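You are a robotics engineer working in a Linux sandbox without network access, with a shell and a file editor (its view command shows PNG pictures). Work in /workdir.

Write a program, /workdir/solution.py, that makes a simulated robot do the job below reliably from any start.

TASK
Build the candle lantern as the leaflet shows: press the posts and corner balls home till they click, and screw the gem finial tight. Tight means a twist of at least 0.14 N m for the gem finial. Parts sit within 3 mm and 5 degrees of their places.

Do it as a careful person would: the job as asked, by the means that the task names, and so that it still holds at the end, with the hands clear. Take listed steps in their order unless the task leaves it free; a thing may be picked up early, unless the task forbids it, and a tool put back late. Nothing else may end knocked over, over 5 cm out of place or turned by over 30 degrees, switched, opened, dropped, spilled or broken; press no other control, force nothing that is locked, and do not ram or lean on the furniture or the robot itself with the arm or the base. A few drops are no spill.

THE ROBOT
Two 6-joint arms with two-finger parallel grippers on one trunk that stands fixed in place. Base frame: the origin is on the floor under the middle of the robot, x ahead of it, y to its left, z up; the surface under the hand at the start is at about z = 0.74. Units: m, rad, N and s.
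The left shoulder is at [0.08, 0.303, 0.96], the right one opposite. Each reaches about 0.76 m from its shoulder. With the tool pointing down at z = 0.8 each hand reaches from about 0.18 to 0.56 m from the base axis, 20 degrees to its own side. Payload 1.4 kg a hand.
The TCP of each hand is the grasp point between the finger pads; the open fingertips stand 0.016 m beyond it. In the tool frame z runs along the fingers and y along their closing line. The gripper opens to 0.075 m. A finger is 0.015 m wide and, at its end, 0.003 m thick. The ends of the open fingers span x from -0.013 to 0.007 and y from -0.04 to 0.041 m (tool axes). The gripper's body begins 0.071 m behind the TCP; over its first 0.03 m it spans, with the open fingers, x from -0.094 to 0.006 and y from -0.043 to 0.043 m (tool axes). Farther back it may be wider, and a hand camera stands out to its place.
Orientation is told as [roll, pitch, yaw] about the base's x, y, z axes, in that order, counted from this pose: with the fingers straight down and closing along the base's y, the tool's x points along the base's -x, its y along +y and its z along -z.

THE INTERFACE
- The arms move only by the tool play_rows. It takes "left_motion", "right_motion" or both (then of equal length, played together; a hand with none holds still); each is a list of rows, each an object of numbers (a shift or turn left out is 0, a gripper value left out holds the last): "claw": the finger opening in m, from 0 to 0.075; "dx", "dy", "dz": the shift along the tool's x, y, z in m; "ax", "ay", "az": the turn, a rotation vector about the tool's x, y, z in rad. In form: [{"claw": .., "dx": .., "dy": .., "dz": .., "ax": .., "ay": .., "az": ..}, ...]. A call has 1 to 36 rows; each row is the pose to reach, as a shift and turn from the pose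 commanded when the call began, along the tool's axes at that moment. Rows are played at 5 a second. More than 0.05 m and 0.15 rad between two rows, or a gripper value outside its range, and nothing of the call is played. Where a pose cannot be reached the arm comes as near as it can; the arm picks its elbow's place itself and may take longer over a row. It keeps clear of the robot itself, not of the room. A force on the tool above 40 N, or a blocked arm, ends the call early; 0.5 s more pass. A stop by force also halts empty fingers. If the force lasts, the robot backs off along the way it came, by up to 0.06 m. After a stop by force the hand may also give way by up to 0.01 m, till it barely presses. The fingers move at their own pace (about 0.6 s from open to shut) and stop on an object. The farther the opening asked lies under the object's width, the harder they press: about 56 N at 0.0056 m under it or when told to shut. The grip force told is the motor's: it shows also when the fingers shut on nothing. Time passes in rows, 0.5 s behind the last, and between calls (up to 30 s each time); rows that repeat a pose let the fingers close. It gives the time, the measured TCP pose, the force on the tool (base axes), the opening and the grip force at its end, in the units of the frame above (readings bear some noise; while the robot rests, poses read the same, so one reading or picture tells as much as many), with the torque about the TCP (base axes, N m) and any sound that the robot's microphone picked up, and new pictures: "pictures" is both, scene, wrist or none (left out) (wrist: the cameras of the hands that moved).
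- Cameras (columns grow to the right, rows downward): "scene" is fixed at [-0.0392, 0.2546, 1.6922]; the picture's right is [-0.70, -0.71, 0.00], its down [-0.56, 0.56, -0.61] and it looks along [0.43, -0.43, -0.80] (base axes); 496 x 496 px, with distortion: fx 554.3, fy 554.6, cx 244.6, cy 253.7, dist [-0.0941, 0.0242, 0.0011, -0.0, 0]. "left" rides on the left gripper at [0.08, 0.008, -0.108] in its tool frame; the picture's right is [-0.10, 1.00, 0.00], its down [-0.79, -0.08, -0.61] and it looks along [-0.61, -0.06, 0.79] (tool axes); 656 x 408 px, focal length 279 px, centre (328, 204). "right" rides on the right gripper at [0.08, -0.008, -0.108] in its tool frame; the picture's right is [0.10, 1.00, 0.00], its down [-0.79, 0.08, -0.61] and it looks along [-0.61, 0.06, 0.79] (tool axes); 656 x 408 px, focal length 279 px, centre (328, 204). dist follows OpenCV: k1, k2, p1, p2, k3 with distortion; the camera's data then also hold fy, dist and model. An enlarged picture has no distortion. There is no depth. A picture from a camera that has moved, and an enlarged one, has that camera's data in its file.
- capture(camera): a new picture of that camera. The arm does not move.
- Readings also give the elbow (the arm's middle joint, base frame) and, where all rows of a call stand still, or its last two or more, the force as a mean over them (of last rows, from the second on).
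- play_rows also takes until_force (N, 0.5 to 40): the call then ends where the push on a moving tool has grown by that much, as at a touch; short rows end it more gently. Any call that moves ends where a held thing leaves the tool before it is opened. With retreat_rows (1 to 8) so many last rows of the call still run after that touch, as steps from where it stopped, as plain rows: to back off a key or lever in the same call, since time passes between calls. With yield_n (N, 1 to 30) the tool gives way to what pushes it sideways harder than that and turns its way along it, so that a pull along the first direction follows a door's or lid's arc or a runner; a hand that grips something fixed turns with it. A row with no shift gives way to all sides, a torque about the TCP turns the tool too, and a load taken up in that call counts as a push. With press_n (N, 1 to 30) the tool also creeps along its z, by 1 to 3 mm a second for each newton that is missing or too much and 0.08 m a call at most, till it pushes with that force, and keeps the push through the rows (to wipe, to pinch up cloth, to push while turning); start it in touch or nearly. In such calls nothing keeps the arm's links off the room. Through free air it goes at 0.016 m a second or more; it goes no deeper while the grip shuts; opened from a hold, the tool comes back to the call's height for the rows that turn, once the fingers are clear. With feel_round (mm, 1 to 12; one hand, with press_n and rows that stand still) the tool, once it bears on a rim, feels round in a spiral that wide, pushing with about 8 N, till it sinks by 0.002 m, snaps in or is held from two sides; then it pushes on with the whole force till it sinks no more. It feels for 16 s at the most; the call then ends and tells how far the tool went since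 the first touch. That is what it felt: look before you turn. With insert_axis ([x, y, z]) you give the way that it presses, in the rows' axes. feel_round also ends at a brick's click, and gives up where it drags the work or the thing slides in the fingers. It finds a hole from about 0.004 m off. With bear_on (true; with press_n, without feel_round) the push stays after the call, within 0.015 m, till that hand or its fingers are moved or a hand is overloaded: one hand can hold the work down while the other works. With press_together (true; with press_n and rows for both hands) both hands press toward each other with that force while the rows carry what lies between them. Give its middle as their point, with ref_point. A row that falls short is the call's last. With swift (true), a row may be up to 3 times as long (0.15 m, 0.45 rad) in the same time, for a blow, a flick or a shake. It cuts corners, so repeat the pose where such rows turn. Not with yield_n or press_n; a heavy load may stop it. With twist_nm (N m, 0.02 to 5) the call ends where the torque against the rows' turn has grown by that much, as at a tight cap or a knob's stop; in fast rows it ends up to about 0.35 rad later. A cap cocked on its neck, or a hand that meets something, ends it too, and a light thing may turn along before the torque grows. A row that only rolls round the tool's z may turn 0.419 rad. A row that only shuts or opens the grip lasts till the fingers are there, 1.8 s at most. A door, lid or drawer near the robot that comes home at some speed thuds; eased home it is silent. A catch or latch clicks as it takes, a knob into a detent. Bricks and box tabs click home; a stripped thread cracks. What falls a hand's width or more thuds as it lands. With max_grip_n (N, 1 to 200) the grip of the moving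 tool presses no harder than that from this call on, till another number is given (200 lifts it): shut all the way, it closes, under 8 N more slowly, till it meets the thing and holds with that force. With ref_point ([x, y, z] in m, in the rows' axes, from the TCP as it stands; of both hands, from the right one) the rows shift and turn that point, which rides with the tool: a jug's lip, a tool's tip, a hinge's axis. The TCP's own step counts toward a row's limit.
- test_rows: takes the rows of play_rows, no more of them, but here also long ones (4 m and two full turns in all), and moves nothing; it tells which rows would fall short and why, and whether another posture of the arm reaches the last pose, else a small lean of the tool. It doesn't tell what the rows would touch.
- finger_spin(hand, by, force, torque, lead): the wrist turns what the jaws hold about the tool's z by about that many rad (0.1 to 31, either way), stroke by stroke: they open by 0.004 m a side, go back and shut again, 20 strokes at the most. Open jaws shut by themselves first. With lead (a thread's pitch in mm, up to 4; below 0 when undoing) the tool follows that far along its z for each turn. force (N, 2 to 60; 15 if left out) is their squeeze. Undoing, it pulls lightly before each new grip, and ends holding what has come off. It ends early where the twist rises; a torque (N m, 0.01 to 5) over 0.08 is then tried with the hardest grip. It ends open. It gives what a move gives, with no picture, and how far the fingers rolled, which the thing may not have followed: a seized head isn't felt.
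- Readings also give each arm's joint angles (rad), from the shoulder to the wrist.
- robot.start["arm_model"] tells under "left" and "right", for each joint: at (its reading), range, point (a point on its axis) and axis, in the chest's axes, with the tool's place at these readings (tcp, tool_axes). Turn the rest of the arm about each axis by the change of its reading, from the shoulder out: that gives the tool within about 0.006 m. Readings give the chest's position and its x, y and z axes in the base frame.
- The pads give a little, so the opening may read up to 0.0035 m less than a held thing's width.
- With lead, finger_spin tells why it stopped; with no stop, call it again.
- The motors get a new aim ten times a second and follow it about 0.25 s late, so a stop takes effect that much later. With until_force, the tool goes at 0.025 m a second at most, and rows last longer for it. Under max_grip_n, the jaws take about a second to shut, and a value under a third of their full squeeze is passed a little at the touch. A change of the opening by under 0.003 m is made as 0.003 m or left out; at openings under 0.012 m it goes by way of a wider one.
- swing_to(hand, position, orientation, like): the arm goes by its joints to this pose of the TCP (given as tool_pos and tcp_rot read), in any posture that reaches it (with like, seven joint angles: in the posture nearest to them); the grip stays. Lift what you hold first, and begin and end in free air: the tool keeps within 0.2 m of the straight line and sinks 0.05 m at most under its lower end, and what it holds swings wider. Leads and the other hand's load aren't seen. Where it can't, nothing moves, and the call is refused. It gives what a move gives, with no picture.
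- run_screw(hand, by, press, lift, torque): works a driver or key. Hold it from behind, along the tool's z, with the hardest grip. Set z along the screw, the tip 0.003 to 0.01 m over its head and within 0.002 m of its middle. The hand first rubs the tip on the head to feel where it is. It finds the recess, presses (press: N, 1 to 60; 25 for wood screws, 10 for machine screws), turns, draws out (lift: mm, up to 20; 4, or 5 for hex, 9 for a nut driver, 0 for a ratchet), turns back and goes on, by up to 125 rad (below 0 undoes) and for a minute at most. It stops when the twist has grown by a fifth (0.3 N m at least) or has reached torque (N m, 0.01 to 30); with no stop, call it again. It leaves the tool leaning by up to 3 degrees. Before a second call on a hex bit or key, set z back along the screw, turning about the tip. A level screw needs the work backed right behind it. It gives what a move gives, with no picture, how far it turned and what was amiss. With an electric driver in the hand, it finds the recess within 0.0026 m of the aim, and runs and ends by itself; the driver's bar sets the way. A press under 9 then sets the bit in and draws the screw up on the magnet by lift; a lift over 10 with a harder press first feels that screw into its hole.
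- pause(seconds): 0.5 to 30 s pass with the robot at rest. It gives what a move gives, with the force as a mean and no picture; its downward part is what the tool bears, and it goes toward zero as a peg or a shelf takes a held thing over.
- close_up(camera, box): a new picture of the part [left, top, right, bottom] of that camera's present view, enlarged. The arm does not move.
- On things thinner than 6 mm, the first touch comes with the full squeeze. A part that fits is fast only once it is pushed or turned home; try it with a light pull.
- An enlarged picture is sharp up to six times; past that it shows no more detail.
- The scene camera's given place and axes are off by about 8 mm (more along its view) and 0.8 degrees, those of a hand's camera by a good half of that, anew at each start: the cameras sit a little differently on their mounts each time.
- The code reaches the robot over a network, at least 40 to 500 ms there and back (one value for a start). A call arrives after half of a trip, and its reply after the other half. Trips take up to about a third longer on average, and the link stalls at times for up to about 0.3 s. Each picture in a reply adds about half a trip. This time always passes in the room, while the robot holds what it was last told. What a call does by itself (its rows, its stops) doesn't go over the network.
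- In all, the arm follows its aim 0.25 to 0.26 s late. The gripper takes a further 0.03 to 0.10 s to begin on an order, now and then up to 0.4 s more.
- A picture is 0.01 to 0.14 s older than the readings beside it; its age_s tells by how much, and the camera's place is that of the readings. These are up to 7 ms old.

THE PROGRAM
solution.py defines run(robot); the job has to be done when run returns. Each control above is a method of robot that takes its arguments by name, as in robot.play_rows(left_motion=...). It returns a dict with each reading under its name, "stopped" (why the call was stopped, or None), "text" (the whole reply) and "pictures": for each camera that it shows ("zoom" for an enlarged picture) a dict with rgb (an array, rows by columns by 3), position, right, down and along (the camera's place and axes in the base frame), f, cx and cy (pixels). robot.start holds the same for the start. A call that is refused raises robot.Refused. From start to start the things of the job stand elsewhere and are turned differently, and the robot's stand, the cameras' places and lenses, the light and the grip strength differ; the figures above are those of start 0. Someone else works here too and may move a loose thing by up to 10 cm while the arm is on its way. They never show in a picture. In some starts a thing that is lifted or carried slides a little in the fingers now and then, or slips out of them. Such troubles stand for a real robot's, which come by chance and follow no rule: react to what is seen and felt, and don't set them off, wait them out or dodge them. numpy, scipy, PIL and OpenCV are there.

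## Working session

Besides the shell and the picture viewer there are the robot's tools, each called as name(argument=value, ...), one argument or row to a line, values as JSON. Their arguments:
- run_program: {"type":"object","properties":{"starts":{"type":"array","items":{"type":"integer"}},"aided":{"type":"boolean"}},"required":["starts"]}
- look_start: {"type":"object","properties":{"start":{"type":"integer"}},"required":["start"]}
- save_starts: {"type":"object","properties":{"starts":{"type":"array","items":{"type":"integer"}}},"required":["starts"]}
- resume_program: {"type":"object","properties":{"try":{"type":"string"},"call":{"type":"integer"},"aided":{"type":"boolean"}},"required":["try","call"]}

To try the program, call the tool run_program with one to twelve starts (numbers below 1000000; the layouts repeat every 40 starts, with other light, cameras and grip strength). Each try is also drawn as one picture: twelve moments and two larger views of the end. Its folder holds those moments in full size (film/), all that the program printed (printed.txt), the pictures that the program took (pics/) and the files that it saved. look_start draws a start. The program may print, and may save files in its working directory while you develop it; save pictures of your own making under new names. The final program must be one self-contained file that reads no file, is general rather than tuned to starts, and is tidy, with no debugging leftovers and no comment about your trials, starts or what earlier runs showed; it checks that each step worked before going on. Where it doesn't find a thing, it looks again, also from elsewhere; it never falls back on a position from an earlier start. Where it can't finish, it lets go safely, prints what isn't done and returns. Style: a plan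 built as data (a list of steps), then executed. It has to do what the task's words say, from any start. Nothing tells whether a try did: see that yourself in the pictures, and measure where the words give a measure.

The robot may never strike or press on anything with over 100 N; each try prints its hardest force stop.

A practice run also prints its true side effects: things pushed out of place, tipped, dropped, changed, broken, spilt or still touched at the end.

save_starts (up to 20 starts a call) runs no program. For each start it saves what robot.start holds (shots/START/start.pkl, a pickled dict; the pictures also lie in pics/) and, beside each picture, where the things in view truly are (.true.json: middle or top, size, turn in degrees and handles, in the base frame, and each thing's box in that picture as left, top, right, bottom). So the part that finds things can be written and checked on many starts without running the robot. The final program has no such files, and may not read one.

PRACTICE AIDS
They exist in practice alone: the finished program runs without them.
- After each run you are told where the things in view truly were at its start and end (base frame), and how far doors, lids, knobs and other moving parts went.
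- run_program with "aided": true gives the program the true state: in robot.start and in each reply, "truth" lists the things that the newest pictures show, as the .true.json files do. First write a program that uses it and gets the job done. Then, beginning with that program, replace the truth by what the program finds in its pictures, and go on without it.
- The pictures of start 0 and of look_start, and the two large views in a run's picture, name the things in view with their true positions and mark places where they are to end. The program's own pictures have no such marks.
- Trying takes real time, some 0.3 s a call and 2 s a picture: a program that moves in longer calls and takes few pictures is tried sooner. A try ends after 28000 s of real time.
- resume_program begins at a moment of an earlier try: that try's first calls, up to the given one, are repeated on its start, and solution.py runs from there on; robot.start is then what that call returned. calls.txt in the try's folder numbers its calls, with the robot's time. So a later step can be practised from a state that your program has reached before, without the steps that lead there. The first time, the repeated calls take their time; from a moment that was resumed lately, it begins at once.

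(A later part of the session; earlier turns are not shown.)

```bash
cd /workdir; cat src/b_shape.py src/d_vision.py
```

```text
# ---------------------------------------------------------------------------
# Shapes: edges for the cameras, convex solids for occlusion and clearance
# ---------------------------------------------------------------------------

def hull_planes(corners):
    planes = ConvexHull(corners).equations
    return planes[np.unique(np.round(planes, 5), axis=0, return_index=True)[1]]


def box_corners(x, y, z):
    return np.array(list(itertools.product(x, y, z)), float)


class Shape:
    """Built from profiles given in mm as (half width, height, weight of that rim), bottom to top
    along the outside; a rim of weight 0 is not looked for."""

    def __init__(self, spacing=2.0):
        self.spacing = spacing
        self.marks = np.zeros((0, 14))
        self.cones, self.spheres, self.solids, self.corners = [], [], [], []

    def line(self, a, b, normal_a, normal_b, weight=1.0, dark=0):
        """dark: +1 if the side of normal_b looks darker than that of normal_a, -1 if lighter."""
        a, b = np.array(a, float), np.array(b, float)
        length = np.linalg.norm(b - a)
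        count = max(1, round(length / self.spacing))
        share = weight * min(1.0, length / count / self.spacing)
        tangent = unit(b - a)
        if np.dot(np.cross(normal_a, normal_b), tangent) < 0:
            tangent = -tangent
        rest = np.r_[tangent, unit(normal_a), unit(normal_b), share, dark]
        if weight > 0:
            at = a + np.outer((np.arange(count) + 0.5) / count, b - a)
            self.marks = np.vstack([self.marks, np.c_[at * MM, np.tile(rest, (count, 1))]])
        return self

    def lathe(self, profile, sides=0, at=(0, 0), ribs=1.0, stretch=(1, 1), dark=0, phase=0.5):
        """A body of revolution (sides=0) or a prism with that many sides."""
        count = sides or max(12, round(2 * math.pi * max(p[0] for p in profile) / self.spacing))
        angles = (np.arange(count + 1) + phase) * 2 * math.pi / count
        ring = np.c_[np.cos(angles), np.sin(angles)]
        faces = unit(ring[1:] + ring[:-1])
        ring = ring / math.cos(math.pi / count) * stretch
        slopes = [unit([q[1] - p[1], p[0] - q[0]]) for p, q in zip(profile, profile[1:])]

        def corner(level, k):
            return np.r_[at + ring[k] * profile[level][0], profile[level][1]]

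        def normal(level, k):
            return np.r_[faces[k % count] * slopes[level][0], slopes[level][1]]

        for level, k in itertools.product(range(1, len(profile) - 1), range(count)):
            self.line(corner(level, k), corner(level, k + 1), normal(level - 1, k), normal(level, k),
                      profile[level][2], dark)
        for level, (p, q) in enumerate(zip(profile, profile[1:])):
            if p[1] == q[1] or not ribs:
                continue
            if sides:
                for k in range(count):
                    self.line(corner(level, k), corner(level + 1, k), normal(level, k - 1), normal(level, k), ribs)
            elif q[1] > p[1]:
                self.cones.append((np.array(at) * MM, np.array([p[:2], q[:2]]) * MM, ribs))
        return self

    def solid(self, corners):
        corners = np.array(corners, float) * MM
        self.solids.append(hull_planes(corners))
        self.corners.append(corners)
        return self

    def block(self, profile, sides=12, at=(0, 0), phase=0.5):
        angles = (np.arange(sides) + phase) * 2 * math.pi / sides
        ring = np.c_[np.cos(angles), np.sin(angles)] / (math.cos(math.pi / sides) if sides < 12 else 1)
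        return self.solid([np.r_[at + r * point, z] for r, z in profile for point in ring])

    def box(self, x, y, z, top=1.0, foot=0.2, ribs=0.3):
        profile = [(0, z[0], 0), (1, z[0], foot), (1, z[1], top), (0, z[1], 0)]
        self.lathe(profile, 4, (np.mean(x), np.mean(y)), ribs, (np.ptp(x) / 2, np.ptp(y) / 2))
        return self.solid(box_corners(x, y, z))

    def add(self, other, T):
        marks = other.marks.copy()
        marks[:, :12] = (marks[:, :12].reshape(-1, 3) @ T[:3, :3].T).reshape(-1, 12)
        marks[:, :3] += T[:3, 3]
        self.marks = np.vstack([self.marks, marks * np.r_[np.ones(12), other.spacing / self.spacing, 1]])
        for corners in other.corners:
            self.solid(moved(T, corners) / MM)
        return self

    def edges(self, eye):
        """Points, tangents, weights and dark sides of the edges turned towards an eye (own frame)."""
        m = self.marks
        sight = unit(eye - m[:, :3])
        facing_a, facing_b = (m[:, 6:9] * sight).sum(1), (m[:, 9:12] * sight).sum(1)
        keep = np.maximum(facing_a, facing_b) > 0.02
        sliver = (np.minimum(facing_a, facing_b) > 0) & (np.minimum(facing_a, facing_b) < 0.08)
        found = [np.c_[m[:, :6], m[:, 12] * np.where(sliver, 0.3, 1), m[:, 13]][keep]]
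        for at, ((r0, z0), (r1, z1)), weight in self.cones:
            out, up = unit([z1 - z0, r0 - r1])
            flat = eye[:2] - at
            cosine = (out * r0 - up * (eye[2] - z0)) / (out * np.linalg.norm(flat) + 1e-12)
            if abs(cosine) < 0.95:
                count = max(1, round((z1 - z0) / MM / self.spacing))
                for side in (1, -1):
                    angle = math.atan2(flat[1], flat[0]) + side * math.acos(cosine)
                    way = np.array([math.cos(angle), math.sin(angle)])
                    a, b = np.r_[at + r0 * way, z0], np.r_[at + r1 * way, z1]
                    points = a + np.outer((np.arange(count) + 0.5) / count, b - a)
                    found.append(np.c_[points, np.tile(np.r_[unit(b - a), weight, 0], (count, 1))])
        for radius, cut in self.spheres:
            distance = np.linalg.norm(eye)
            a = unit(np.cross(eye, np.eye(3)[np.argmin(np.abs(eye))]))
            b = np.cross(eye / distance, a)
            angles = np.linspace(0, 2 * math.pi, 72, endpoint=False)[:, None]
            rim = np.cos(angles) * a + np.sin(angles) * b
            points = eye * (radius / distance) ** 2 + rim * radius * math.sqrt(1 - (radius / distance) ** 2)
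            found.append(np.c_[points, np.cross(eye / distance, rim), np.ones(72), np.zeros(72)][points[:, 2] > cut])
        found = np.vstack(found)
        return found[:, :3], found[:, 3:6], found[:, 6], found[:, 7]

    def hides(self, eye, points, margin=-0.25 * MM):
        """Which points lie behind or inside the solids, grown by the margin (own frame)."""
        hidden = np.zeros(len(points), bool)
        for planes in self.solids:
            at_eye = planes[:, :3] @ eye + planes[:, 3] - margin
            at_point = points @ planes[:, :3].T + planes[:, 3] - margin
            crossing = at_eye / np.where(at_eye == at_point, 1e-12, at_eye - at_point)
            enter = np.where((at_eye > 0) & (at_point <= 0), crossing, 0).max(1)
            leave = np.where((at_eye <= 0) & (at_point > 0), crossing, 1).min(1)
            hidden |= (enter < leave) & ~((at_eye > 0) & (at_point > 0)).any(1)
        return hidden

    def distance(self, points):
        """A lower bound of each point's distance to the solids, negative inside (own frame)."""
        return np.min([(points @ planes[:, :3].T + planes[:, 3]).max(1) for planes in self.solids], axis=0)


# ---------------------------------------------------------------------------
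# Pictures and the fitting of shapes to them
# ---------------------------------------------------------------------------

DIRECTIONS = 12


class Lens:
    """A camera's pinhole data and its place as the robot reads it."""

    def __init__(self, data):
        self.height, self.width = np.shape(data["rgb"])[:2]
        self.f, self.centre = float(data["f"]), np.float32([data["cx"], data["cy"]]) - 0.5
        axes = np.array([data["right"], data["down"], data["along"]]).T
        self.read_pose = pose(data["position"], Rotation.from_matrix(axes).as_matrix())

    def project(self, points):
        return points[..., :2] / np.maximum(points[..., 2:], 1e-3) * self.f + self.centre

    def rays(self, pixels):
        flat = (np.asarray(pixels, float) - self.centre) / self.f
        return unit(np.concatenate([flat, np.ones(flat.shape[:-1] + (1,))], -1))

    def shows(self, points, border=3):
        u, v = np.moveaxis(self.project(points), -1, 0)
        return ((points[..., 2] > 0.03) & (u > border) & (v > border)
                & (u < self.width - 1 - border) & (v < self.height - 1 - border))


class Picture(Lens):
    """One picture with the edge maps derived from it."""

    def __init__(self, data, level=160.0):
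        super().__init__(data)
        self.level = level
        self.rgb = np.asarray(data["rgb"], np.float32)
        self.soft = cv2.GaussianBlur(self.rgb, (0, 0), 0.8)
        wide = cv2.GaussianBlur(self.rgb, (0, 0), 1.2)
        self.slopes = [cv2.Sobel(wide, cv2.CV_32F, 1 - k, k) / 8 for k in (0, 1)]
        steepness = np.sqrt((self.slopes[0] ** 2 + self.slopes[1] ** 2).mean(2))
        self.floor = float(np.clip(2.2 * np.median(steepness), 1.5, 4.0))
        self.maps = {}

    def sample(self, pixels):
        pixels = np.asarray(pixels, np.float32)
        return cv2.remap(self.soft, pixels.reshape(len(pixels), -1, 2), None, cv2.INTER_LINEAR,
                         borderMode=cv2.BORDER_REPLICATE).reshape(pixels.shape[:-1] + (3,))

    def share(self, tint, pixels):
        """The share of the pixels (last axis but one) that have this tint."""
        if tint not in self.maps:
            red, _, blue = np.moveaxis(self.soft, 2, 0)
            warmth, light = (red - blue) / (red + blue + 10), self.soft.mean(2) / self.level
            self.maps[tint] = (warmth > tint[0]) & (warmth < tint[1]) & (light > tint[2]) & (light < tint[3])
        u, v = np.moveaxis(np.rint(pixels).astype(np.int32), -1, 0)
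        inside = (u >= 0) & (v >= 0) & (u < self.width) & (v < self.height)
        return (self.maps[tint].take(v * self.width + u, mode="clip") & inside).sum(-1) / np.maximum(inside.sum(-1), 1)

    def edge_maps(self, slack):
        """Per direction, how well an edge within about slack pixels stands out from its surroundings."""
        if 0 not in self.maps:
            xx, yy, xy = ((a * b).mean(2) for a, b in ((self.slopes[0],) * 2, (self.slopes[1],) * 2, self.slopes))
            root = np.sqrt((xx - yy) ** 2 + 4 * xy ** 2)
            strength = root / (root + self.floor ** 2)
            angle = np.arctan2(2 * xy, xx - yy)
            self.maps[0] = np.array([strength * np.maximum(np.cos(angle - 2 * math.pi * k / DIRECTIONS), 0) ** 4
                                     for k in range(DIRECTIONS)], np.float32)
        if slack not in self.maps:
            disc = cv2.getStructuringElement(cv2.MORPH_ELLIPSE, (2 * (slack // 2) + 1,) * 2)
            near = [cv2.GaussianBlur(cv2.dilate(m, disc), (0, 0), 0.5 * slack) for m in self.maps[0]]
            self.maps[slack] = np.array([m - 0.5 * cv2.blur(m, (8 * slack + 15,) * 2) for m in near])
        return self.maps[slack]

    def edge_score(self, slack, pixels, directions):
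        u, v = np.rint(pixels[..., 0]).astype(np.int32), np.rint(pixels[..., 1]).astype(np.int32)
        inside = (u >= 0) & (v >= 0) & (u < self.width) & (v < self.height)
        index = (directions * self.height + v) * self.width + u
        return self.edge_maps(slack).take(index, mode="clip") * inside


def direction_bins(normals):
    return np.rint(np.arctan2(normals[..., 1], normals[..., 0]) * DIRECTIONS / math.pi).astype(np.int32) % DIRECTIONS


class Outline:
    """The edges of a shape at pose T that a camera can see, as they would lie in a picture."""

    def __init__(self, picture, camera, shape, T, screens=(), limit=500):
        self.picture = picture
        eye, to_camera = camera[:3, 3], inv(camera)
        own_eye = moved(inv(T), eye)
        points, tangents, weights, dark = shape.edges(own_eye)
        self.whole = weights.sum()
        keep = np.flatnonzero(picture.shows(moved(to_camera @ T, points), 5))
        keep = keep[~shape.hides(own_eye, points[keep])]
        for screen, place, margin in screens:
            keep = keep[~screen.hides(moved(inv(place), eye), moved(inv(place) @ T, points[keep]), margin)]
        self.seen = weights[keep].sum()
        everywhere = picture.project(moved(to_camera @ T, points[keep])).astype(np.float32)
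        if len(keep) > limit:
            keep = keep[np.linspace(0, len(keep) - 1, limit).astype(int)]
        self.points, self.weights, self.dark = points[keep], weights[keep], dark[keep]
        world = moved(T, self.points)
        c = moved(to_camera, world)
        self.pixels = picture.project(c)
        lens = np.zeros((len(c), 2, 3))
        lens[:, 0, 0] = lens[:, 1, 1] = 1
        lens[:, :, 2] = -c[:, :2] / c[:, 2:]
        self.scale = picture.f / c[:, 2]
        lens = lens * self.scale[:, None, None] @ to_camera[:3, :3]
        self.flow = np.concatenate([lens, np.cross((world - T[:3, 3])[:, None], lens)], 2)
        along = np.einsum("nij,nj->ni", lens, tangents[keep] @ T[:3, :3].T)
        self.weights = self.weights * np.clip(1.5 * np.linalg.norm(along, axis=1) / self.scale, 0, 1)
        self.along = unit(along)
        self.normals = self.along[:, ::-1] * [1, -1]
        self.jacobian = np.einsum("ni,nij->nj", self.normals, self.flow)
        aside, ahead = (np.abs(np.float32(way) @ everywhere.T - np.float32((way * self.pixels).sum(1))[:, None])
                        for way in (self.normals, self.along))
        crowded = ((aside > 0.6) & (aside < 3) & (ahead < 0.5 * shape.spacing * MM * self.scale[:, None])).any(1)
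        self.weights = self.weights * np.where(crowded, 0.25, 1)

    def candidates(self, reach):
        """Offsets and strengths of the picture's edges on a line across each point."""
        steps = np.arange(-reach - 2, reach + 3.0)
        pixels = (self.pixels[:, None, None] + steps[:, None, None] * self.normals[:, None, None]
                  + np.array([-2.0, 0, 2])[:, None] * self.along[:, None, None])
        colours = self.picture.sample(pixels)
        across = (colours[:, 2:] - colours[:, :-2]).mean(2) / 2
        lengthwise = (colours[:, 1:-1, 2] - colours[:, 1:-1, 0]) / 4
        steep = np.sqrt((across ** 2).mean(2))
        left, mid, right = steep[:, :-2], steep[:, 1:-1], steep[:, 2:]
        offsets = steps[2:-2] + np.clip(0.5 * (left - right) / np.minimum(left - 2 * mid + right, -1e-6), -0.5, 0.5)
        strength = mid ** 2 / (mid ** 2 + self.picture.floor ** 2 + 6 * (lengthwise[:, 1:-1] ** 2).mean(2))
        wrong_side = self.dark[:, None] * across[:, 1:-1].sum(2) > 0
        strength = strength * ((mid > left) & (mid >= right)) * np.where(wrong_side, 0.15, 1)
        return offsets, strength * (0.6 + 0.4 * mid / (mid.max(1, keepdims=True) + 1e-6))


class Fit:
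    """A fitted pose; info is what the pictures alone tell about it, around the point T nudged by pull."""

    def __init__(self, T, info=None, pull=None, support=0.0, seen=0.0, length=0.0, surprise=0.0):
        self.T, self.info, self.pull, self.support, self.seen = T, info, pull, support, seen
        self.score = support - 0.004 * surprise
        self.evidence = length * (self.score - 0.4)


def rough_steps(outlines, cov, wanted):
    """The few most promising steps from the outlines' pose, by a coarse-to-fine random search."""
    flow = np.concatenate([o.flow for o in outlines])
    values, vectors = np.linalg.eigh(cov)
    root = vectors * np.sqrt(np.maximum(values, 0))
    _, travel, axes = np.linalg.svd((flow @ root).reshape(-1, 6) / math.sqrt(len(flow)), full_matrices=False)
    root = root @ axes.T
    slack = 2
    while np.prod(np.maximum(2.2 * travel / slack, 1)) > 3000:
        slack *= 2
    rng = np.random.default_rng(0)
    cells = np.prod(np.maximum(2.2 * travel / slack, 1))
    draws = rng.normal(size=(int(200 + 3 * cells), 6)) * np.where(travel > slack / 3, 1.25, 0)
    draws[0] = 0
    while True:
        score = 0
        for o in outlines:
            shifts = (draws @ (o.flow @ root).reshape(-1, 6).T).astype(np.float32).reshape(len(draws), -1, 2)
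            score = score + o.picture.edge_score(slack, o.pixels + shifts, direction_bins(o.normals)) @ o.weights
        score = score / sum(o.weights.sum() for o in outlines) - 0.004 * (draws ** 2).sum(1)
        draws, best = draws[np.argsort(-score)], []
        while len(draws) and len(best) < (wanted if slack == 1 else 12):
            best.append(draws[0])
            draws = draws[np.linalg.norm((draws - draws[0]) * travel, axis=1) > max(2.5, slack)]
        if slack == 1:
            return [root @ z for z in best]
        jitter = rng.normal(size=(150, 1, 6)) * np.minimum(0.45 * slack / np.maximum(travel, 1e-9), 0.8)
        jitter[0] = 0
        draws, slack = (np.array(best) + jitter).reshape(-1, 6), slack // 2


def refine(pictures, camera, shape, start, prior, cov, screens):
    """Pulls the shape's edges onto the pictures' edges, from a start within a few pixels."""
    T, stiffness = start, np.linalg.inv(cov)
    for widths in ((2.0, 1.6, 1.3, 1.0), (1.0, 0.8, 0.8, 0.8)):
        outlines = [o for o in (Outline(p, camera, shape, T, screens) for p in pictures) if len(o.points) > 3]
        if not outlines:
            return Fit(T)
        offsets, strength = (np.concatenate(part) for part in zip(*(o.candidates(6) for o in outlines)))
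        jacobian, weights, scale = (np.concatenate([getattr(o, name) for o in outlines])
                                    for name in ("jacobian", "weights", "scale"))
        variance = (0.4 ** 2 + (0.08 * MM * scale) ** 2) * max(4, weights.sum() / 30)
        step, away = np.zeros(6), gap(T, prior)
        for width in widths:
            misfit = offsets - (jacobian @ step)[:, None]
            match = strength * np.exp(-0.5 * misfit ** 2 / (width ** 2 + (0.1 * MM * scale[:, None]) ** 2))
            share = match / (match.sum(1, keepdims=True) + 0.15)
            trust = weights * share.sum(1) / variance
            target = (share * offsets).sum(1) / np.maximum(share.sum(1), 1e-9)
            info, pull = jacobian.T * trust @ jacobian, jacobian.T @ (trust * target)
            step = np.linalg.solve(info + stiffness, pull - stiffness @ away)
        T = nudged(T, step)
    support = weights @ match.max(1) / weights.sum()
    away = gap(T, prior)
    seen = min(1.0, sum(o.seen for o in outlines) / outlines[0].whole)
    return Fit(T, info, pull - info @ step, support, seen, sum(o.seen for o in outlines), away @ stiffness @ away)


def fit_shape(pictures, camera, shape, T, cov, screens=(), tries=3):
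    """The pose near T (covariance cov) at which the shape explains the pictures best."""
    outlines = [o for o in (Outline(p, camera, shape, T, screens, 200) for p in pictures) if len(o.points) > 3]
    if not outlines:
        return Fit(T)
    fits = [refine(pictures, camera, shape, nudged(T, step), T, cov, screens)
            for step in rough_steps(outlines, cov, tries)]
    return max(fits, key=lambda fit: fit.score)


def sightings(picture, camera, kind, rests, allowed):
    """(score, pose) of the best places on the table at which the picture shows such a thing, for each way to lie."""
    eye, axes = camera[:3, 3], camera[:3, :3]
    size = kind.radius * picture.f / (1.15 * (eye[2] - TABLE))
    slack = int(np.clip(2 ** round(math.log2(size / 9)), 1, 8))
    floor = TABLE + (0 if kind in FLAT else MAT / 2)
    pixels = np.mgrid[0:picture.width:slack, 0:picture.height:slack].reshape(2, -1).T
    rays, tiles = picture.rays(pixels) @ axes.T, np.floor(pixels / (0.4 * picture.f)) @ [1, 100]
    found = []
    for number, rest in enumerate(rests):
        spots = eye + rays * (floor + moved(rest, kind.middle)[2] - eye[2]) / np.minimum(rays[:, 2:], -0.05)
        usable = allowed(spots)
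        for tile in np.unique(tiles[usable]):
            here = spots[usable & (tiles == tile)]
            shifts = np.float32((here - here.mean(0)) @ axes)[:, None]
            for yaw in kind.yaws(rest, 1.3 * slack / min(size, 90)):
                T = pose(here.mean(0), (yawed(yaw) @ rest)[:3, :3]) @ pose(-kind.middle)
                score = placings(picture, inv(camera) @ T, kind, shifts, slack)
                for _ in range(3):
                    best = score.argmax()
                    found.append((score[best], number, pose(here[best] - here.mean(0)) @ T))
                    score[np.linalg.norm(here - here[best], axis=1) < 0.7 * kind.radius] = 0
    kept = []
    for score, number, T in sorted(found, key=lambda entry: -entry[0])[:300]:
        middle = moved(T, kind.middle)
        if score > 0 and all(number != n or np.linalg.norm(middle - m) > 0.7 * kind.radius for _, _, n, m in kept):
            kept.append((score, T, number, middle))
    return [entry[:2] for entry in kept]


def placings(picture, view, kind, shifts, slack):
    """How well edges and colour match a thing at this pose in the camera's frame, for each of the shifts."""
    core, score = np.float32(moved(view, kind.core)), np.zeros(len(shifts))
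    likely = picture.share(kind.tint, picture.project(core[::4] + shifts)) > 0.3
    if likely.any():
        eye = inv(view)[:3, 3]
        points, tangents, weights, _ = kind.shape.edges(eye)
        marks = np.searchsorted(np.cumsum(weights), (np.arange(60) + 0.5) / 60 * weights.sum())
        marks = marks[~kind.shape.hides(eye, points[marks])]
        seen = np.float32(moved(view, points[marks]))
        along = picture.project(seen + MM * tangents[marks] @ view[:3, :3].T) - picture.project(seen)
        edges = picture.edge_score(slack, picture.project(seen + shifts[likely]), direction_bins(along[:, ::-1] * [1, -1]))
        colour = picture.share(kind.tint, picture.project(core + shifts[likely]))
        score[likely] = (edges.mean(1) + 0.1) * np.minimum(1.25 * colour, 1)
    return score


def ball_attitudes(picture, camera, T):
    """The two likeliest poses of a ball at T that turn its hole towards the camera, if any do."""
    view = inv(camera) @ T
    steps = np.arange(3000) + 0.5
    ways = np.c_[np.cos(2.4 * steps), np.sin(2.4 * steps), 1 - steps / 1500]
    ways[:, :2] *= np.sqrt(1 - ways[:, 2:] ** 2)
    ways = ways[ways @ unit(view[:3, 3]) < -0.25]
    first = unit(np.cross(ways, (0.6, 0.8, 0)))
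    angles = np.linspace(0, 2 * math.pi, 20, endpoint=False)[:, None, None]
    ring = (np.cos(angles) * first + np.sin(angles) * np.cross(ways, first)).transpose(1, 0, 2)
    hole, lip, flat, rim = (picture.project(view[:3, 3] + (8 * ways[:, None] + radius * ring) * MM)
                            for radius in (2, 3.7, 6.2, 8.26))
    slack = 4 if picture.f / view[2, 3] > 3 / MM else 2
    edges = sum(picture.edge_score(slack, circle, direction_bins(
        (np.roll(circle, 1, 1) - np.roll(circle, -1, 1))[..., ::-1] * [1, -1])).mean(1) for circle in (lip, rim)) / 2
    inside, around = (picture.sample(circle).mean(2) for circle in (hole, flat))
    contrast = np.abs(around.mean(1) - inside.mean(1)) / (around.mean(1) + inside.mean(1) + 10)
    score, found = edges + np.minimum(contrast, 0.25) - around.std(1) / around.mean(1), []
    while len(found) < 2 and score.max() > 0.35:
        way = ways[score.argmax()]
        swing = Rotation.align_vectors([-camera[:3, :3] @ way], [T[:3, 2]])[0]
        found.append(pose(T[:3, 3], swing.as_matrix() @ T[:3, :3]))
        score[ways @ way > 0.97] = 0
    return found


def fit_part(picture, camera, body, T, cov, screens, tries=3):
    """As fit_shape; a ball may also have its hole anywhere else."""
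    fit = fit_shape([picture], camera, body.shape, T, cov, screens, tries)
    if getattr(body, "kind", None) is BALL and fit.seen > 0.3:
        sight = unit(camera[:3, 3] - T[:3, 3])
        if sight @ T[:3, 2] < -0.2:
            swing = Rotation.align_vectors([UP if sight[2] > 0.4 else sight], [T[:3, 2]])[0].as_matrix()
            blank = fit_shape([picture], camera, body.shape, pose(T[:3, 3], swing @ T[:3, :3]), cov, screens, tries)
            fit = max(fit, blank, key=lambda entry: entry.evidence)
        for there in ball_attitudes(picture, camera, fit.T):
            holed = fit_shape([picture], camera, body.shape, there, spread(0.5 * MM, 4 * DEG), screens, 1)
            fit = holed if holed.evidence > max(fit.evidence, 0) + 4 else fit
    return fit
```

```bash
cd /workdir; cat dev/hook.py dev/m2.py dev/lg.sh dev/ov.py dev/off.py dev/ed.py; ls runs | tail -12; ls dev
```

```text
# ======================= development hook =======================
import pickle,time,io,sys,os,traceback
np.set_printoptions(suppress=True,linewidth=200,precision=2)
U=np.array([MM]*3+[DEG]*3)
LOG=open('log.txt','w');STATE=dict(n=0,pic=0,t=0);T00=time.process_time()
def log(*a):print('[%d %.0f %.0fs]'%(STATE['n'],STATE['t'],time.process_time()-T00),*a,file=LOG,flush=True)
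def brief(r):
    o=[]
    for h in('left','right'):
        if STATE.get('hand')in(h,'both') and h+'_force' in r:o.append('F%s T%s w%.1f'%(np.round(r[h+'_force'],0),np.round(r[h+'_torque'],2),r[h+'_opening']*1e3))
    ex={k:v for k,v in r.items() if not k.startswith(('left','right','chest')) and k not in('text','t','pictures','truth') and v}
    return ' '.join(o)+' '+(str(ex) if ex else '')
class Spy:
    def __init__(s,r):s.r=r;s.start=r.start;s.Refused=r.Refused
    def __getattr__(s,n):
        f=getattr(s.r,n)
        def g(**k):
            STATE['n']+=1;r=f(**k);STATE['t']=r.get('t',STATE['t']);STATE['hand']=k.get('hand') or ('left' if 'left_motion' in k else 'right')
            if r.get('truth'):STATE['truth']=r['truth']
            if n=='test_rows':
                if 'every row is in reach' not in r['text']:log('test_rows',r['text'][:260].replace('\n',' '))
            elif n not in('capture','close_up'):
                rows=k.get('left_motion')or k.get('right_motion')or[]
                log(n,STATE['hand'][0],len(rows),np.array([rows[-1].get(x,0) for x in ROW_KEYS])/U if rows else'',{a:b for a,b in k.items() if'motion'not in a}or'',brief(r))
                if set(k)&{'press_n','twist_nm','by'} or r.get('stopped'):log('   TEXT',' | '.join(l for l in r['text'].split('\n') if not l.startswith(('left','right','chest','t:')))[:500])
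            return r
        return g
def overlay(S,camera,pic,body,fit,tag):
    if not SAVE:return
    im=(255*(pic.rgb[:,:,::-1]/255.)**.85).astype(np.uint8)
    if fit.T is not None:
        o=Outline(pic,camera,body.shape,fit.T,STATE['screens'],1200)
        for u in o.pixels:cv2.circle(im,tuple(np.int32(u*16)),9,(0,0,255),-1,cv2.LINE_AA,4)
    cv2.putText(im,tag,(4,400),0,.55,(0,255,0),2)
    os.makedirs('o',exist_ok=True);cv2.imwrite('o/%04d_%s.jpg'%(STATE['n'],getattr(body,'name','').replace(' ','')),im,[cv2.IMWRITE_JPEG_QUALITY,85])
SAVE=True
def wrap(cls,name):
    f=getattr(cls,name)
    def d(g):setattr(cls,name,lambda *a,**k:g(f,*a,**k));return g
    return d
@wrap(Station,'screens')
def _(f,*a,**k):STATE['screens']=f(*a,**k);return STATE['screens']
@wrap(Station,'measure')
def _(f,S,camera,pictures,body,*a,**k):
    C=camera.pose();before=inv(C)@body.pose();r=f(S,camera,pictures,body,*a,**k);fit=S.fit
    d=gap(C@inv(camera.pose())@body.pose(),C@before)/U
    log('  measure',camera.name[0],body.name,r,'sup %.2f seen %.2f surp %.0f'%(fit.support,fit.seen,getattr(fit,'surprise',-1)),'moved',np.round(d,1),'z%.1f'%(pictures.f/279))
    if r is not None:overlay(S,C,pictures,body,fit,'%d %s %.2f'%(STATE['n'],body.name,fit.support))
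    return r
@wrap(Station,'examine')
def _(f,S,camera,wide,body,guess):
    fit,T,pic=f(S,camera,wide,body,guess)
    log('  examine',body.name,'sup %.2f seen %.2f col %.2f'%(fit.support,fit.seen,fit.colour),np.round(moved(fit.T,body.kind.middle),3),'tilt %.0f/%.0f'%(tilt_of(fit.T)/DEG,tilt_of(T)/DEG))
    overlay(S,camera.pose(),S.picture,body,fit,'%d ?%s %.2f c%.2f'%(STATE['n'],body.name,fit.support,fit.colour))
    return fit,T,pic
KINDS={n:v for n,v in globals().items() if isinstance(v,Kind)}
def report(S):
    for b in S.located():
        T=b.pose();log('   ',b.name,getattr(b.parent,'name','room'),np.round(moved(T,b.kind.middle)*1e3,1),'yaw %.0f tilt %.0f'%(yaw_of(T)/DEG,tilt_of(T)/DEG))
def checkpoint(S,tag):
    class P(pickle.Pickler):
        def persistent_id(s,o):
            if isinstance(o,Spy):return'robot'
            if isinstance(o,Kind):return[n for n,v in KINDS.items() if v is o][0]
            if isinstance(o,type) and globals().get(o.__name__)is o and o.__module__==Station.__module__:return o.__name__
    keep={k:S.__dict__.pop(k) for k in('fit','picture') if k in S.__dict__}
    with open('ck%04d.pkl'%STATE['n'],'wb') as f:P(f).dump((S,STATE['n']))
    S.__dict__.update(keep);log('CHECKPOINT',tag)
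def restore(robot,path):
    class Un(pickle.Unpickler):
        def persistent_load(s,i):return robot if i=='robot' else globals()[i]
    S,STATE['n']=Un(open(path,'rb')).load();return S
RESUME=None;UPTO=99
def FIX(S):pass
def run(robot):
    spy=Spy(robot);S=None;troubles=[]
    global log
    log0=log
    def log(*a):
        log0(*a)
        if a[0]=='TROUBLE':troubles.append('%d %s'%(STATE['n'],str(a[3])[:48].replace('the ','')))
    try:
        if RESUME:
            S=restore(spy,RESUME if isinstance(RESUME,str) else RESUME(robot));FIX(S)
        else:
            S=Builder(spy);S.done=0
        STATE['S']=S
        while S.done<min(UPTO,len(PLAN)):
            step=PLAN[S.done];checkpoint(S,step.name)
            carry_out(S,step);S.done+=1
        checkpoint(S,'end')
    except Trouble as e:print('STOP',step.name,e)
    except Exception:log(traceback.format_exc());print(traceback.format_exc()[-500:])
    try:report(S);withdraw(S)
    except Exception:log(traceback.format_exc());print(traceback.format_exc()[-300:])
    print('calls',STATE['n'],'done',S.done,'; '.join(troubles)[:400])
#!/bin/bash
# lg.sh RUN START [from] [to] [grep -v pattern]
f=/workdir/runs/$(printf %03d $1)_start$2/log.txt; [ -f $f ] || f=$(ls /workdir/runs/$(printf %03d $1)_*/log.txt | head -1)
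awk -v a=${3:-0} -v b=${4:-99999} '{if(substr($1,1,1)=="["){n=substr($1,2)+0} if(n>=a&&n<=b)print}' $f | sed -E 's/^\[([0-9]+) [0-9]+ [0-9]+s\]/\1/; s/ +/ /g; s/play_rows/pl/; s/measure/m/' | grep -Ev "${5:-^$}" | cut -c1-${W:-170}
import sys,glob,cv2,numpy as np
# ov.py RUN cols scale prefixes...
run=glob.glob('/workdir/runs/%03d_*%s'%(int(sys.argv[1].split(':')[0]),'start'+sys.argv[1].split(':')[1] if ':' in sys.argv[1] else ''))[0];cols=int(sys.argv[2]);z=float(sys.argv[3]);ims=[]
for a in sys.argv[4:]:
    n,_,name=a.partition('_')
    fs=sorted(glob.glob(f'{run}/o/{int(n):04d}_{name}*.jpg')) if n.isdigit() else sorted(glob.glob(f'{run}/{a}'))
    ims+=[cv2.resize(cv2.imread(f),None,fx=z,fy=z,interpolation=cv2.INTER_AREA) for f in fs]
h=max(i.shape[0] for i in ims);w=max(i.shape[1] for i in ims);ims=[cv2.copyMakeBorder(i,0,h-i.shape[0],0,w-i.shape[1],0) for i in ims]
while len(ims)%cols:ims.append(ims[0]*0)
cv2.imwrite('/workdir/tmp/a.png',np.vstack([np.hstack(ims[i:i+cols]) for i in range(0,len(ims),cols)]))
# offline loader with checkpoints
import os,pickle,glob,json,time
os.chdir('/workdir/tmp')
for f in sorted(glob.glob('/workdir/src/*.py'))+['/workdir/dev/hook.py']:exec(compile(open(f).read(),f,'exec'))
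def ck(run,start,n=None):
    fs=sorted(glob.glob('/workdir/runs/%03d_start%d/ck*.pkl'%(run,start)))
    f=fs[-1] if n is None else [x for x in fs if int(x[-8:-4])==n][0]
    return restore(None,f)
def runpic(run,name):
    f=glob.glob('/workdir/runs/%03d_*%s/pics/%s*.json'%(run[0],'start%d'%run[1],name))
    f=[x for x in f if 'true' not in x][0];d=json.load(open(f));d['rgb']=cv2.imread(f[:-5]+'.png')[:,:,::-1];return d
def callpic(run,start,n):
    d='/workdir/runs/%03d_start%d/'%(run,start)
    calls=[l.split() for l in open(d+'calls.txt') if l[0].isdigit()]
    ns=[int(c[0]) for c in calls if c[3] in('capture','close_up')]
    fs=sorted((f for f in glob.glob(d+'pics/*.png') if not os.path.basename(f).startswith('000')),key=lambda f:int(os.path.basename(f).split('_')[0]))
    f=fs[ns.index(n)-len(ns)];j=json.load(open(f[:-4]+'.json'));j['rgb']=cv2.imread(f)[:,:,::-1];return j
def edit(p,*pairs):
    p='/workdir/src/'+p if '/' not in p else p
    s=open(p).read()
    for a,b in pairs:
        assert s.count(a)==1,(p,a,s.count(a))
        s=s.replace(a,b)
    open(p,'w').write(s)
def between(p,a,b,new):
    p='/workdir/src/'+p if '/' not in p else p
    s=open(p).read();i=s.index(a);j=s.index(b,i) if b else len(s)
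    open(p,'w').write(s[:i]+new+s[j:])
017_start3
018_start3
019_start3
020_start3
021_start3
022_start3
023_start1
023_start2
023_start3
023_start4
023_start5
023_start6
build.sh
e1.py
e10.py
e11.py
e2.py
e3.py
e4.py
e5.py
e6.py
e7.py
e8.py
e9.py
ed.py
ex2.py
exlib.py
geo0.py
hook.py
lay.py
lg.sh
load.py
m1.py
m2.py
m3.py
m4.py
off.py
ov.py
plat.py
plat2.py
shapefit.py
t1.py
t10.py
t11.py
t12.py
t13.py
t14.py
t15.py
t16.py
t17.py
t18.py
t19.py
t2.py
t3.py
t4.py
t5.py
t6.py
t7.py
t8.py
t9.py
truth.py
u1.py
u2.py
u3.py
u4.py
u5.py
v1.py
```

```bash
cd /workdir; ls runs/023_start3 | head -40; for s in 1 2 3 4 5 6; do echo == $s; tail -3 runs/023_start$s/printed.txt | cut -c1-400; done; grep -n "CHECKPOINT\|WORK PLACE" runs/023_start3/log.txt; grep -h "WORK PLACE" runs/023_start*/log.txt
```

```text
calls.txt
ck0004.pkl
ck0071.pkl
ck0101.pkl
ck0129.pkl
ck0163.pkl
ck0195.pkl
ck0230.pkl
ck0298.pkl
ck0340.pkl
ck0391.pkl
ck0439.pkl
ck0526.pkl
ck0563.pkl
ck0607.pkl
ck0646.pkl
ck0837.pkl
ck0874.pkl
ck0905.pkl
film
film.png
log.txt
o
pics
printed.txt
solution.py
== 1
STOP front lattice pane the pane 3 does not go home
calls 1009 done 10 409 pane 2 is not where it should be; 567 pane 3 does not go home; 603 pane 3 does not go home; 638 pane 3 does not go home; 668 pane 3 does not go home; 691 pane 3 does not go home; 775 pane 3 does not go home; 818 pane 3 does not go home; 850 pane 3 does not go home; 906 pane 3 does not go home; 944 pane 3 does not go home; 980 pane 3 does not go home; 1002 pane 3 does not go 
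== 2
AttributeError: 'Belief' object has no attribute 'shape'

calls 89 done 0 
== 3
STOP gem finial on its stud the right arm finds no free way
calls 918 done 17 492 pane 3 does not go home; 668 hands cannot meet at ball 1; 746 ball 1 does not go home; 765 ball 1 does not go home; 783 ball 1 does not go home; 906 right arm finds no free way; 907 right arm finds no free way; 908 right arm finds no free way; 909 right arm finds no free way; 910 right arm finds no free way; 911 right arm finds no free way; 912 right arm finds no free way; 91
== 4
AttributeError: 'Belief' object has no attribute 'shape'

calls 82 done 0 
== 5
STOP cup in the ring the cup is not where it should be
calls 213 done 1 71 cup is not where it should be; 83 cup is not where it should be; 95 cup is not where it should be; 107 cup is not where it should be; 122 cup is not where it should be; 134 cup is not where it should be; 146 cup is not where it should be; 158 cup is not where it should be; 170 cup is not where it should be; 182 cup is not where it should be; 194 cup is not where it should be; 2
== 6
AttributeError: 'Belief' object has no attribute 'shape'

calls 77 done 0 
5:[4 4 1s] CHECKPOINT plinth within reach
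87:[71 114 44s] WORK PLACE [0. 0. 0.] cost 15.4, staying 15.4
88:[71 114 44s] CHECKPOINT cup in the ring
124:[101 143 50s] CHECKPOINT candle in the cup
159:[129 171 54s] CHECKPOINT far left post
204:[163 215 60s] CHECKPOINT far right post
244:[195 259 66s] CHECKPOINT near left post
290:[230 306 72s] CHECKPOINT near right post
377:[298 386 84s] CHECKPOINT mirror pane at the back
427:[340 432 92s] CHECKPOINT left lattice pane
487:[391 483 101s] CHECKPOINT right lattice pane
544:[439 527 109s] CHECKPOINT front lattice pane
650:[526 606 124s] CHECKPOINT top frame
693:[563 642 132s] CHECKPOINT far left ball
747:[607 706 139s] CHECKPOINT far right ball
794:[646 761 145s] CHECKPOINT near left ball
1039:[837 995 180s] CHECKPOINT near right ball
1084:[874 1049 187s] CHECKPOINT roof
1121:[905 1081 193s] CHECKPOINT gem finial on its stud
[38 54 20s] WORK PLACE [0. 0. 0.] cost 11.1, staying 11.1
[61 117 38s] WORK PLACE [-0.12 -0.03  0.  ] cost 16.6, staying 52.5
[71 114 44s] WORK PLACE [0. 0. 0.] cost 15.4, staying 15.4
[52 71 38s] WORK PLACE [-0.16 -0.02  0.  ] cost 13.7, staying 103.8
[38 71 36s] WORK PLACE [-0.17  0.03  0.42] cost 17.0, staying 79.7
[46 82 26s] WORK PLACE [-0.09 -0.02 -0.21] cost 19.0, staying 78.7
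```

View /workdir/start0/pics/000_scene.png

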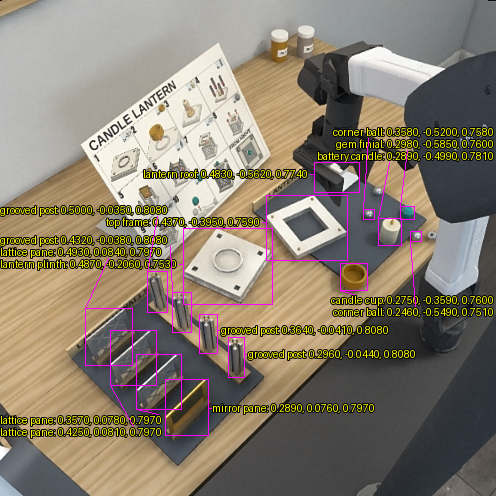

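```bash
cd /workdir; W=150 dev/lg.sh 23 1 535 603 'test_rows' | head -75
```

```text
535 m l pane 3 True sup 0.72 seen 0.55 surp 0 moved [-0. 0.1 0. -0. -0. -0. ] z1.8
536 m l plinth None sup 0.00 seen 0.00 surp -1 moved [ 0. -0. 0. 0. 0. 0.] z1.4
537 m l post 3 None sup 0.00 seen 0.00 surp -1 moved [-0. 0. 0. 0. -0. 0.] z4.5
538 m l post 4 True sup 0.86 seen 0.20 surp 0 moved [-0.4 -0.5 0.2 -0.1 -0. -0.1] z4.0
538 ALIGN [ 0.41 0.72 5.78 0.38 -0.13 0.03]
539 pl l 1 [-2.05 -0.32 -2.33 0.22 -0.1 -0.15] F[ 6. -12. 3.] T[ 0.1 0.02 -0.01] w2.0 
540 pl l 1 [ 0.3 -0.28 -0.43 0.31 0.02 -0.11] F[ 4. -10. 3.] T[ 0.06 0.02 -0.01] w2.0 
541 m l pane 3 True sup 0.76 seen 0.55 surp 0 moved [-0.1 0.1 -0. 0. 0. 0. ] z1.8
542 m l plinth None sup 0.00 seen 0.00 surp -1 moved [-0. 0. 0. -0. 0. 0.] z1.4
543 m l post 3 None sup 0.00 seen 0.00 surp -1 moved [ 0. 0. 0. 0. -0. 0.] z4.5
544 m l post 4 True sup 0.85 seen 0.22 surp 0 moved [ 0.4 -0.2 0.3 -0.1 -0.1 -0. ] z4.2
544 ALIGN [-1.32 0.74 8.29 0.33 0.17 -0.25]
545 pl l 1 [ 2.85 0.76 2.87 0.16 -0.09 -0.18] F[-4. 6. -3.] T[-0.12 0.02 0.05] w2.0 
546 pl l 1 [-0.46 0.44 0.66 -0.33 0.04 0.2 ] F[-2. 4. -2.] T[-0.03 0. 0. ] w2.0 
547 pl l 1 [ 2.97 0.7 2.73 -0.22 0.22 0.2 ] F[-6. 13. -4.] T[-0.09 -0.01 0.01] w2.0 
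548 pl l 1 [ 0.03 1.29 0.05 -0.13 0.11 -0.05] F[-0. -1. -0.] T[0. 0.04 0.04] w2.0 
549 m l pane 3 True sup 0.72 seen 0.55 surp 0 moved [-0.1 0.2 -0. 0.1 0. -0. ] z1.8
550 m l plinth None sup 0.00 seen 0.00 surp -1 moved [ 0. -0. 0. -0. -0. -0.] z1.4
551 m l post 3 None sup 0.00 seen 0.00 surp -1 moved [-0. -0. -0. 0. -0. -0.] z4.5
552 m l post 4 True sup 0.87 seen 0.25 surp 1 moved [ 1.4 0.9 -0.2 0. -0.1 0. ] z4.1
552 ALIGN [-1.03 -0.85 7.23 -0.14 0.05 -0.24]
553 pl l 1 [ 2.36 0.88 1.98 -0.26 0.15 0.03] F[-1. 1. -1.] T[ 0.02 0.03 -0.03] w2.0 
554 m l pane 3 True sup 0.74 seen 0.55 surp 0 moved [-0.1 0.1 0. 0. 0. 0. ] z1.8
555 m l plinth None sup 0.00 seen 0.00 surp -1 moved [-0. -0. 0. 0. 0. -0.] z1.4
556 m l post 3 None sup 0.00 seen 0.00 surp -1 moved [0. 0. 0. 0. 0. 0.] z4.5
557 m l post 4 True sup 0.89 seen 0.21 surp 0 moved [-0.4 -0. -0.4 0. 0. -0. ] z4.0
557 ALIGN [-0.09 0.52 5.77 0.15 -0.12 0.05]
558 pl l 3 [11.26 -0.19 9.45 0.21 0.03 -0.02] {'until_force': 9} F[-2. 1. -1.] T[-0.02 -0.02 0. ] w2.0 {'stopped': "stopped in row 2 (left hand): the 
558 TEXT stopped in row 2 (left hand): the force on the tool changed by as much as was asked; the commanded pose now lies on the row's line, as far al
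559 pl l 3 [ 8.09 -0.4 8.07 0.21 -0.37 -0.03] {'until_force': 9} F[-2. 5. -1.] T[-0.03 -0.03 0.01] w2.0 {'stopped': "stopped in row 2 (left hand): the
559 TEXT stopped in row 2 (left hand): the force on the tool changed by as much as was asked; the commanded pose now lies on the row's line, as far al
560 pl l 13 [ 1.93 0.06 0.59 -0.02 0.33 0.05] F[-2. 4. -3.] T[-0.06 -0.02 -0.02] w2.0 
560 DOWN [ 0.66 1.17 89.34 0.8 0.41 -0.06]
561 pl l 19 [76.65 -3.16 66.71 0.23 -0.76 -0.08] {'until_force': 9} F[ 2. -4. -0.] T[0.08 0.01 0. ] w2.0 {'stopped': "stopped in row 1 (left hand): th
561 TEXT stopped in row 1 (left hand): the force on the tool changed by as much as was asked; the commanded pose now lies on the row's line, as far al
562 pl l 18 [67.26 -2.89 55.99 -0. -0.83 -0.22] {'until_force': 9} F[ 3. -7. 1.] T[0.03 0.03 0.02] w2.0 {'stopped': "stopped in row 2 (left hand): the
562 TEXT stopped in row 2 (left hand): the force on the tool changed by as much as was asked; the commanded pose now lies on the row's line, as far al
563 pl l 17 [64.33 -3.62 53.35 0.05 -0.83 -0.19] {'until_force': 9} F[ 3. -6. 2.] T[0.04 0.02 0.04] w2.0 {'stopped': "stopped in row 2 (left hand): th
563 TEXT stopped in row 2 (left hand): the force on the tool changed by as much as was asked; the commanded pose now lies on the row's line, as far al
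564 pl l 13 [ 1.95 0.07 0.56 -0.02 0.33 0.04] F[ 4. -6. 0.] T[0.03 0.08 0. ] w2.0 
564 DOWN [ 0.43 1.51 71.02 0.94 0.51 -0.23]
565 m l pane 3 True sup 0.70 seen 0.42 surp 0 moved [ 0.1 -0.1 0. -0.1 -0. -0. ] z1.8
566 m l plinth None sup 0.00 seen 0.00 surp -1 moved [-0. 0. 0. 0. -0. -0.] z1.4
566 IN [ 0.72 1.9 70.76 0.97 0.55 -0.32]
567 pl l 8 [-30.99 0.42 -27.21 0.01 -1.11 -0.25] F[-2. 3. -2.] T[-0.05 -0.04 -0.01] w2.0 
567 TROUBLE front lattice pane : the pane 3 does not go home
568 m l pane 3 True sup 0.73 seen 0.55 surp 0 moved [ 0. -0.1 0. -0.1 -0. 0. ] z1.8
568 PLACE costs [ 2.97 1000001.64]
570 pl l 3 [-5.11 -1.49 -3.48 -0.15 0.04 -0.1 ] F[-2. 5. -2.] T[-0.01 -0.02 -0.04] w2.0 
571 m l pane 3 True sup 0.72 seen 0.55 surp 0 moved [-0.2 0.3 -0.1 0.2 0.1 -0. ] z1.8
572 m l plinth None sup 0.00 seen 0.00 surp -1 moved [ 0. -0. 0. -0. 0. 0.] z1.4
573 m l post 3 None sup 0.00 seen 0.00 surp -1 moved [ 0. 0. 0. -0. 0. -0.] z4.5
574 m l post 4 True sup 0.87 seen 0.16 surp 1 moved [-1.3 -0.2 -0.4 0. -0. -0.3] z4.5
574 ALIGN [ 2.85 -0.8 30.96 -0.53 -0.45 0.05]
575 pl l 5 [17.6 -1.78 12.6 0.18 0.8 0.14] F[ 3. -5. 0.] T[ 0.04 -0.02 0.04] w2.0 
576 m l pane 3 True sup 0.67 seen 0.55 surp 0 moved [-0.4 0.3 -0.1 0.1 0.2 0. ] z1.8
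577 m l plinth None sup 0.00 seen 0.00 surp -1 moved [ 0. 0. -0. -0. -0. 0.] z1.4
578 m l post 3 None sup 0.00 seen 0.00 surp -1 moved [ 0. 0. 0. -0. 0. 0.] z4.5
579 m l post 4 True sup 0.87 seen 0.13 surp 1 moved [-0.8 -0.7 0.4 -0.1 -0. -0.1] z3.8
579 ALIGN [0.69 2.21 0.52 0.76 0.43 0.12]
580 pl l 1 [-3.54 -1.23 -2.9 0.2 -0.81 0.04] F[ 0. -0. -0.] T[-0.02 -0.03 -0.02] w2.0 
581 pl l 1 [-2.14 -0.85 -1.55 0.1 -0.64 0.1 ] F[-5. 9. -3.] T[-0.09 -0.04 -0.03] w2.0 
582 pl l 1 [-0.49 -0.04 0.54 0.02 -0.24 0.13] F[-0. 0. -1.] T[ 0.05 0.02 -0.05] w2.0 
583 pl l 1 [-0.34 0.83 0.41 -0.04 -0.12 0.09] F[-3. 5. -2.] T[0.02 0.01 0.01] w2.0 
584 m l pane 3 True sup 0.74 seen 0.55 surp 0 moved [ 0.3 -0.2 0.1 -0.2 -0.2 -0. ] z1.8
585 m l plinth None sup 0.00 seen 0.00 surp -1 moved [ 0. 0. -0. -0. 0. -0.] z1.4
586 m l post 3 None sup 0.00 seen 0.00 surp -1 moved [-0. 0. -0. -0. -0. -0.] z4.5
587 m l post 4 True sup 0.81 seen 0.20 surp 0 moved [-0.4 -0.3 0. -0. -0. -0.1] z4.2
587 ALIGN [ 1.45 -0.93 6.32 -0.37 -0.54 0.03]
588 pl l 1 [ 1.84 -0.06 0.95 0.21 0.64 -0.08] F[-0. 2. -2.] T[ 0.02 -0.09 -0.03] w2.0 
589 pl l 1 [-0. 0.39 0.26 -0.14 0.52 -0.09] F[ 3. -6. 0.] T[0. 0.01 0.02] w2.0 
590 pl l 2 [ 4.23 -1.55 3.09 -0.04 0.53 -0.11] F[-3. 6. -2.] T[-0.03 -0.03 0.03] w2.0 
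591 pl l 1 [ 0.45 0.68 -0.55 -0.17 0.02 -0.28] F[-4. 12. -3.] T[-0.12 0. -0.04] w2.0 
592 m l pane 3 True sup 0.68 seen 0.55 surp 0 moved [-0. 0. 0. -0. -0. -0.] z1.8
593 m l plinth None sup 0.00 seen 0.00 surp -1 moved [ 0. 0. 0. 0. 0. -0.] z1.4
```

```bash
cd /workdir; W=170 dev/lg.sh 23 3 893 908 | head -30; W=170 dev/lg.sh 23 3 646 672 'pl ' | head -30
```

```text
893 pl r 18 [ 54.74 380.19 -131.72 -8.78 -0.13 -28.41] F[0. 0. 1.] T[0.02 0.08 0.02] w29.1 
894 m r roof True sup 0.79 seen 0.71 surp 0 moved [ 0. 0. -0.1 -0.1 0.1 -0. ] z2.6
895 m r frame True sup 0.87 seen 0.36 surp 0 moved [-0.2 -0. -0.1 -0. 0. 0. ] z1.9
895 ALIGN [ 3.09 -0.85 20.6 -0.23 -0.6 -0.09]
896 pl r 3 [ 4.93 2.21 10.71 -0.51 0.47 0.02] F[3. 2. 2.] T[-0.03 0.08 0. ] w29.1 
897 m r roof True sup 0.79 seen 0.71 surp 0 moved [ 0. 0. -0. 0. 0. -0.] z2.6
898 m r frame True sup 0.85 seen 0.39 surp 0 moved [ 0.1 -0.3 -0.1 0. 0. -0.1] z1.8
898 ALIGN [-0.06 -0.21 9.23 -0.45 -0.01 0.08]
899 pl r 4 [ 5.17 -0.38 18.36 -0.33 -0.11 0.02] {'until_force': 9} F[2. 0. 2.] T[ 0.08 0.01 -0.01] w29.1 
899 DOWN [-0.32 0.84 -0.36 -0.35 -0.07 0.11]
900 m r roof True sup 0.87 seen 0.66 surp 0 moved [-0. -0. -0. -0. 0. 0.] z2.6
901 m r frame True sup 0.87 seen 0.33 surp 0 moved [-0.1 0.5 0. 0. 0. 0. ] z1.7
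901 IN [-0.16 -0.05 -0.37 -0.46 0. 0.04]
902 pl r 2 [0. 0. 0. 0. 0. 0.] F[2. 1. 2.] T[-0.03 0. 0. ] w37.0 
903 pl r 5 [ -5.76 2.69 -39.3 -0.14 0.01 -0.08] F[ 0. -0. -2.] T[ 0.05 -0.08 -0.03] w37.0 
904 m r frame True sup 0.88 seen 0.38 surp 0 moved [ 0.2 0.2 0.1 0. -0. -0. ] z1.9
905 m r roof True sup 0.80 seen 0.83 surp 0 moved [-0.3 -0.1 -0.4 -0.1 0.1 0.1] z2.9
905 SEATED True [-0.34 -0.13 -0.36 -0.09 0.14 0.1 ]
905 CHECKPOINT gem finial on its stud
906 FETCH finial right cost 1.8 tilt 0 [ 0.71 0.71 21. ]
906 TROUBLE gem finial on its stud : the right arm finds no free way
907 FETCH finial right cost 1.8 tilt 0 [ 0.71 0.71 21. ]
907 TROUBLE gem finial on its stud : the right arm finds no free way
908 FETCH finial right cost 1.8 tilt 0 [ 0.71 0.71 21. ]
908 TROUBLE gem finial on its stud : the right arm finds no free way
646 m r ball 3 True sup 0.73 seen 0.93 surp 1 moved [ 0.3 0.1 0.2 -0. 0. 0. ] z4.5
646 SEATED True [0.22 0.08 0.15 0. 0. 0. ]
646 CHECKPOINT near left ball
647 FETCH ball 1 right cost 2.0 tilt 6 [ 0.26 0.97 11.5 ]
649 m r ball 1 True sup 0.87 seen 0.93 surp 0 moved [ 0.1 -1. 0.2 -0.3 0. -0. ] z4.5
650 m r right True sup 0.84 seen 1.00 surp 0 moved [-0. -0. -0. -0. -0. 0.] z2.6
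654 m r ball 1 True sup 0.90 seen 0.93 surp 1 moved [ 0.4 0.6 0.3 0.3 -0.2 -0. ] z4.5
655 m r right True sup 0.77 seen 1.00 surp 0 moved [-0. -0. -0. -0. -0. 0.] z2.6
660 m r ball 1 True sup 0.74 seen 0.68 surp 1 moved [-0.2 -0.9 0.7 4.8 -1.8 -0.1] z4.5
661 test_rows right hand would fall short: row 5 (row 5: joint 6 at its end (1 is at the shoulder); short by 0.05 m and 3.142 rad; another posture of the arm reaches the 
662 test_rows right hand would fall short: row 4, 5 (row 4: joint 6 at its end (1 is at the shoulder); short by 0.055 m and 2.688 rad; another posture of the arm reaches 
663 test_rows right hand would fall short: row 5 (row 5: joint 6 at its end (1 is at the shoulder); short by 0.034 m and 2.356 rad; another posture of the arm reaches the
664 test_rows right hand would fall short: row 5 (row 5: joint 6 at its end (1 is at the shoulder); short by 0.088 m and 3.334 rad; another posture of the arm reaches the
665 test_rows right hand would fall short: row 5 (row 5: joint 6 at its end (1 is at the shoulder); short by 0.088 m and 3.648 rad; another posture of the arm reaches the
666 test_rows right hand would fall short: row 5 (row 5: joint 6 at its end (1 is at the shoulder); short by 0.071 m and 3.159 rad; another posture of the arm reaches the
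667 test_rows right hand would fall short: row 5 (row 5: joint 4 at its end (1 is at the shoulder); short by 0.052 m and 2.705 rad; another posture of the arm reaches the
668 test_rows right hand would fall short: row 5 (row 5: joint 6 at its end (1 is at the shoulder); short by 0.084 m and 3.334 rad; another posture of the arm reaches the
668 TROUBLE near left ball : the hands cannot meet at the ball 1
669 m r ball 1 True sup 0.74 seen 0.69 surp 0 moved [-0. -0. 0. 2.4 -1.1 -0. ] z4.5
669 PLACE costs [2.19 2.2 2.2 ]
672 m r ball 1 True sup 0.78 seen 0.72 surp 0 moved [ 0. 0. -0.1 -0.9 1.9 0.4] z4.5
```

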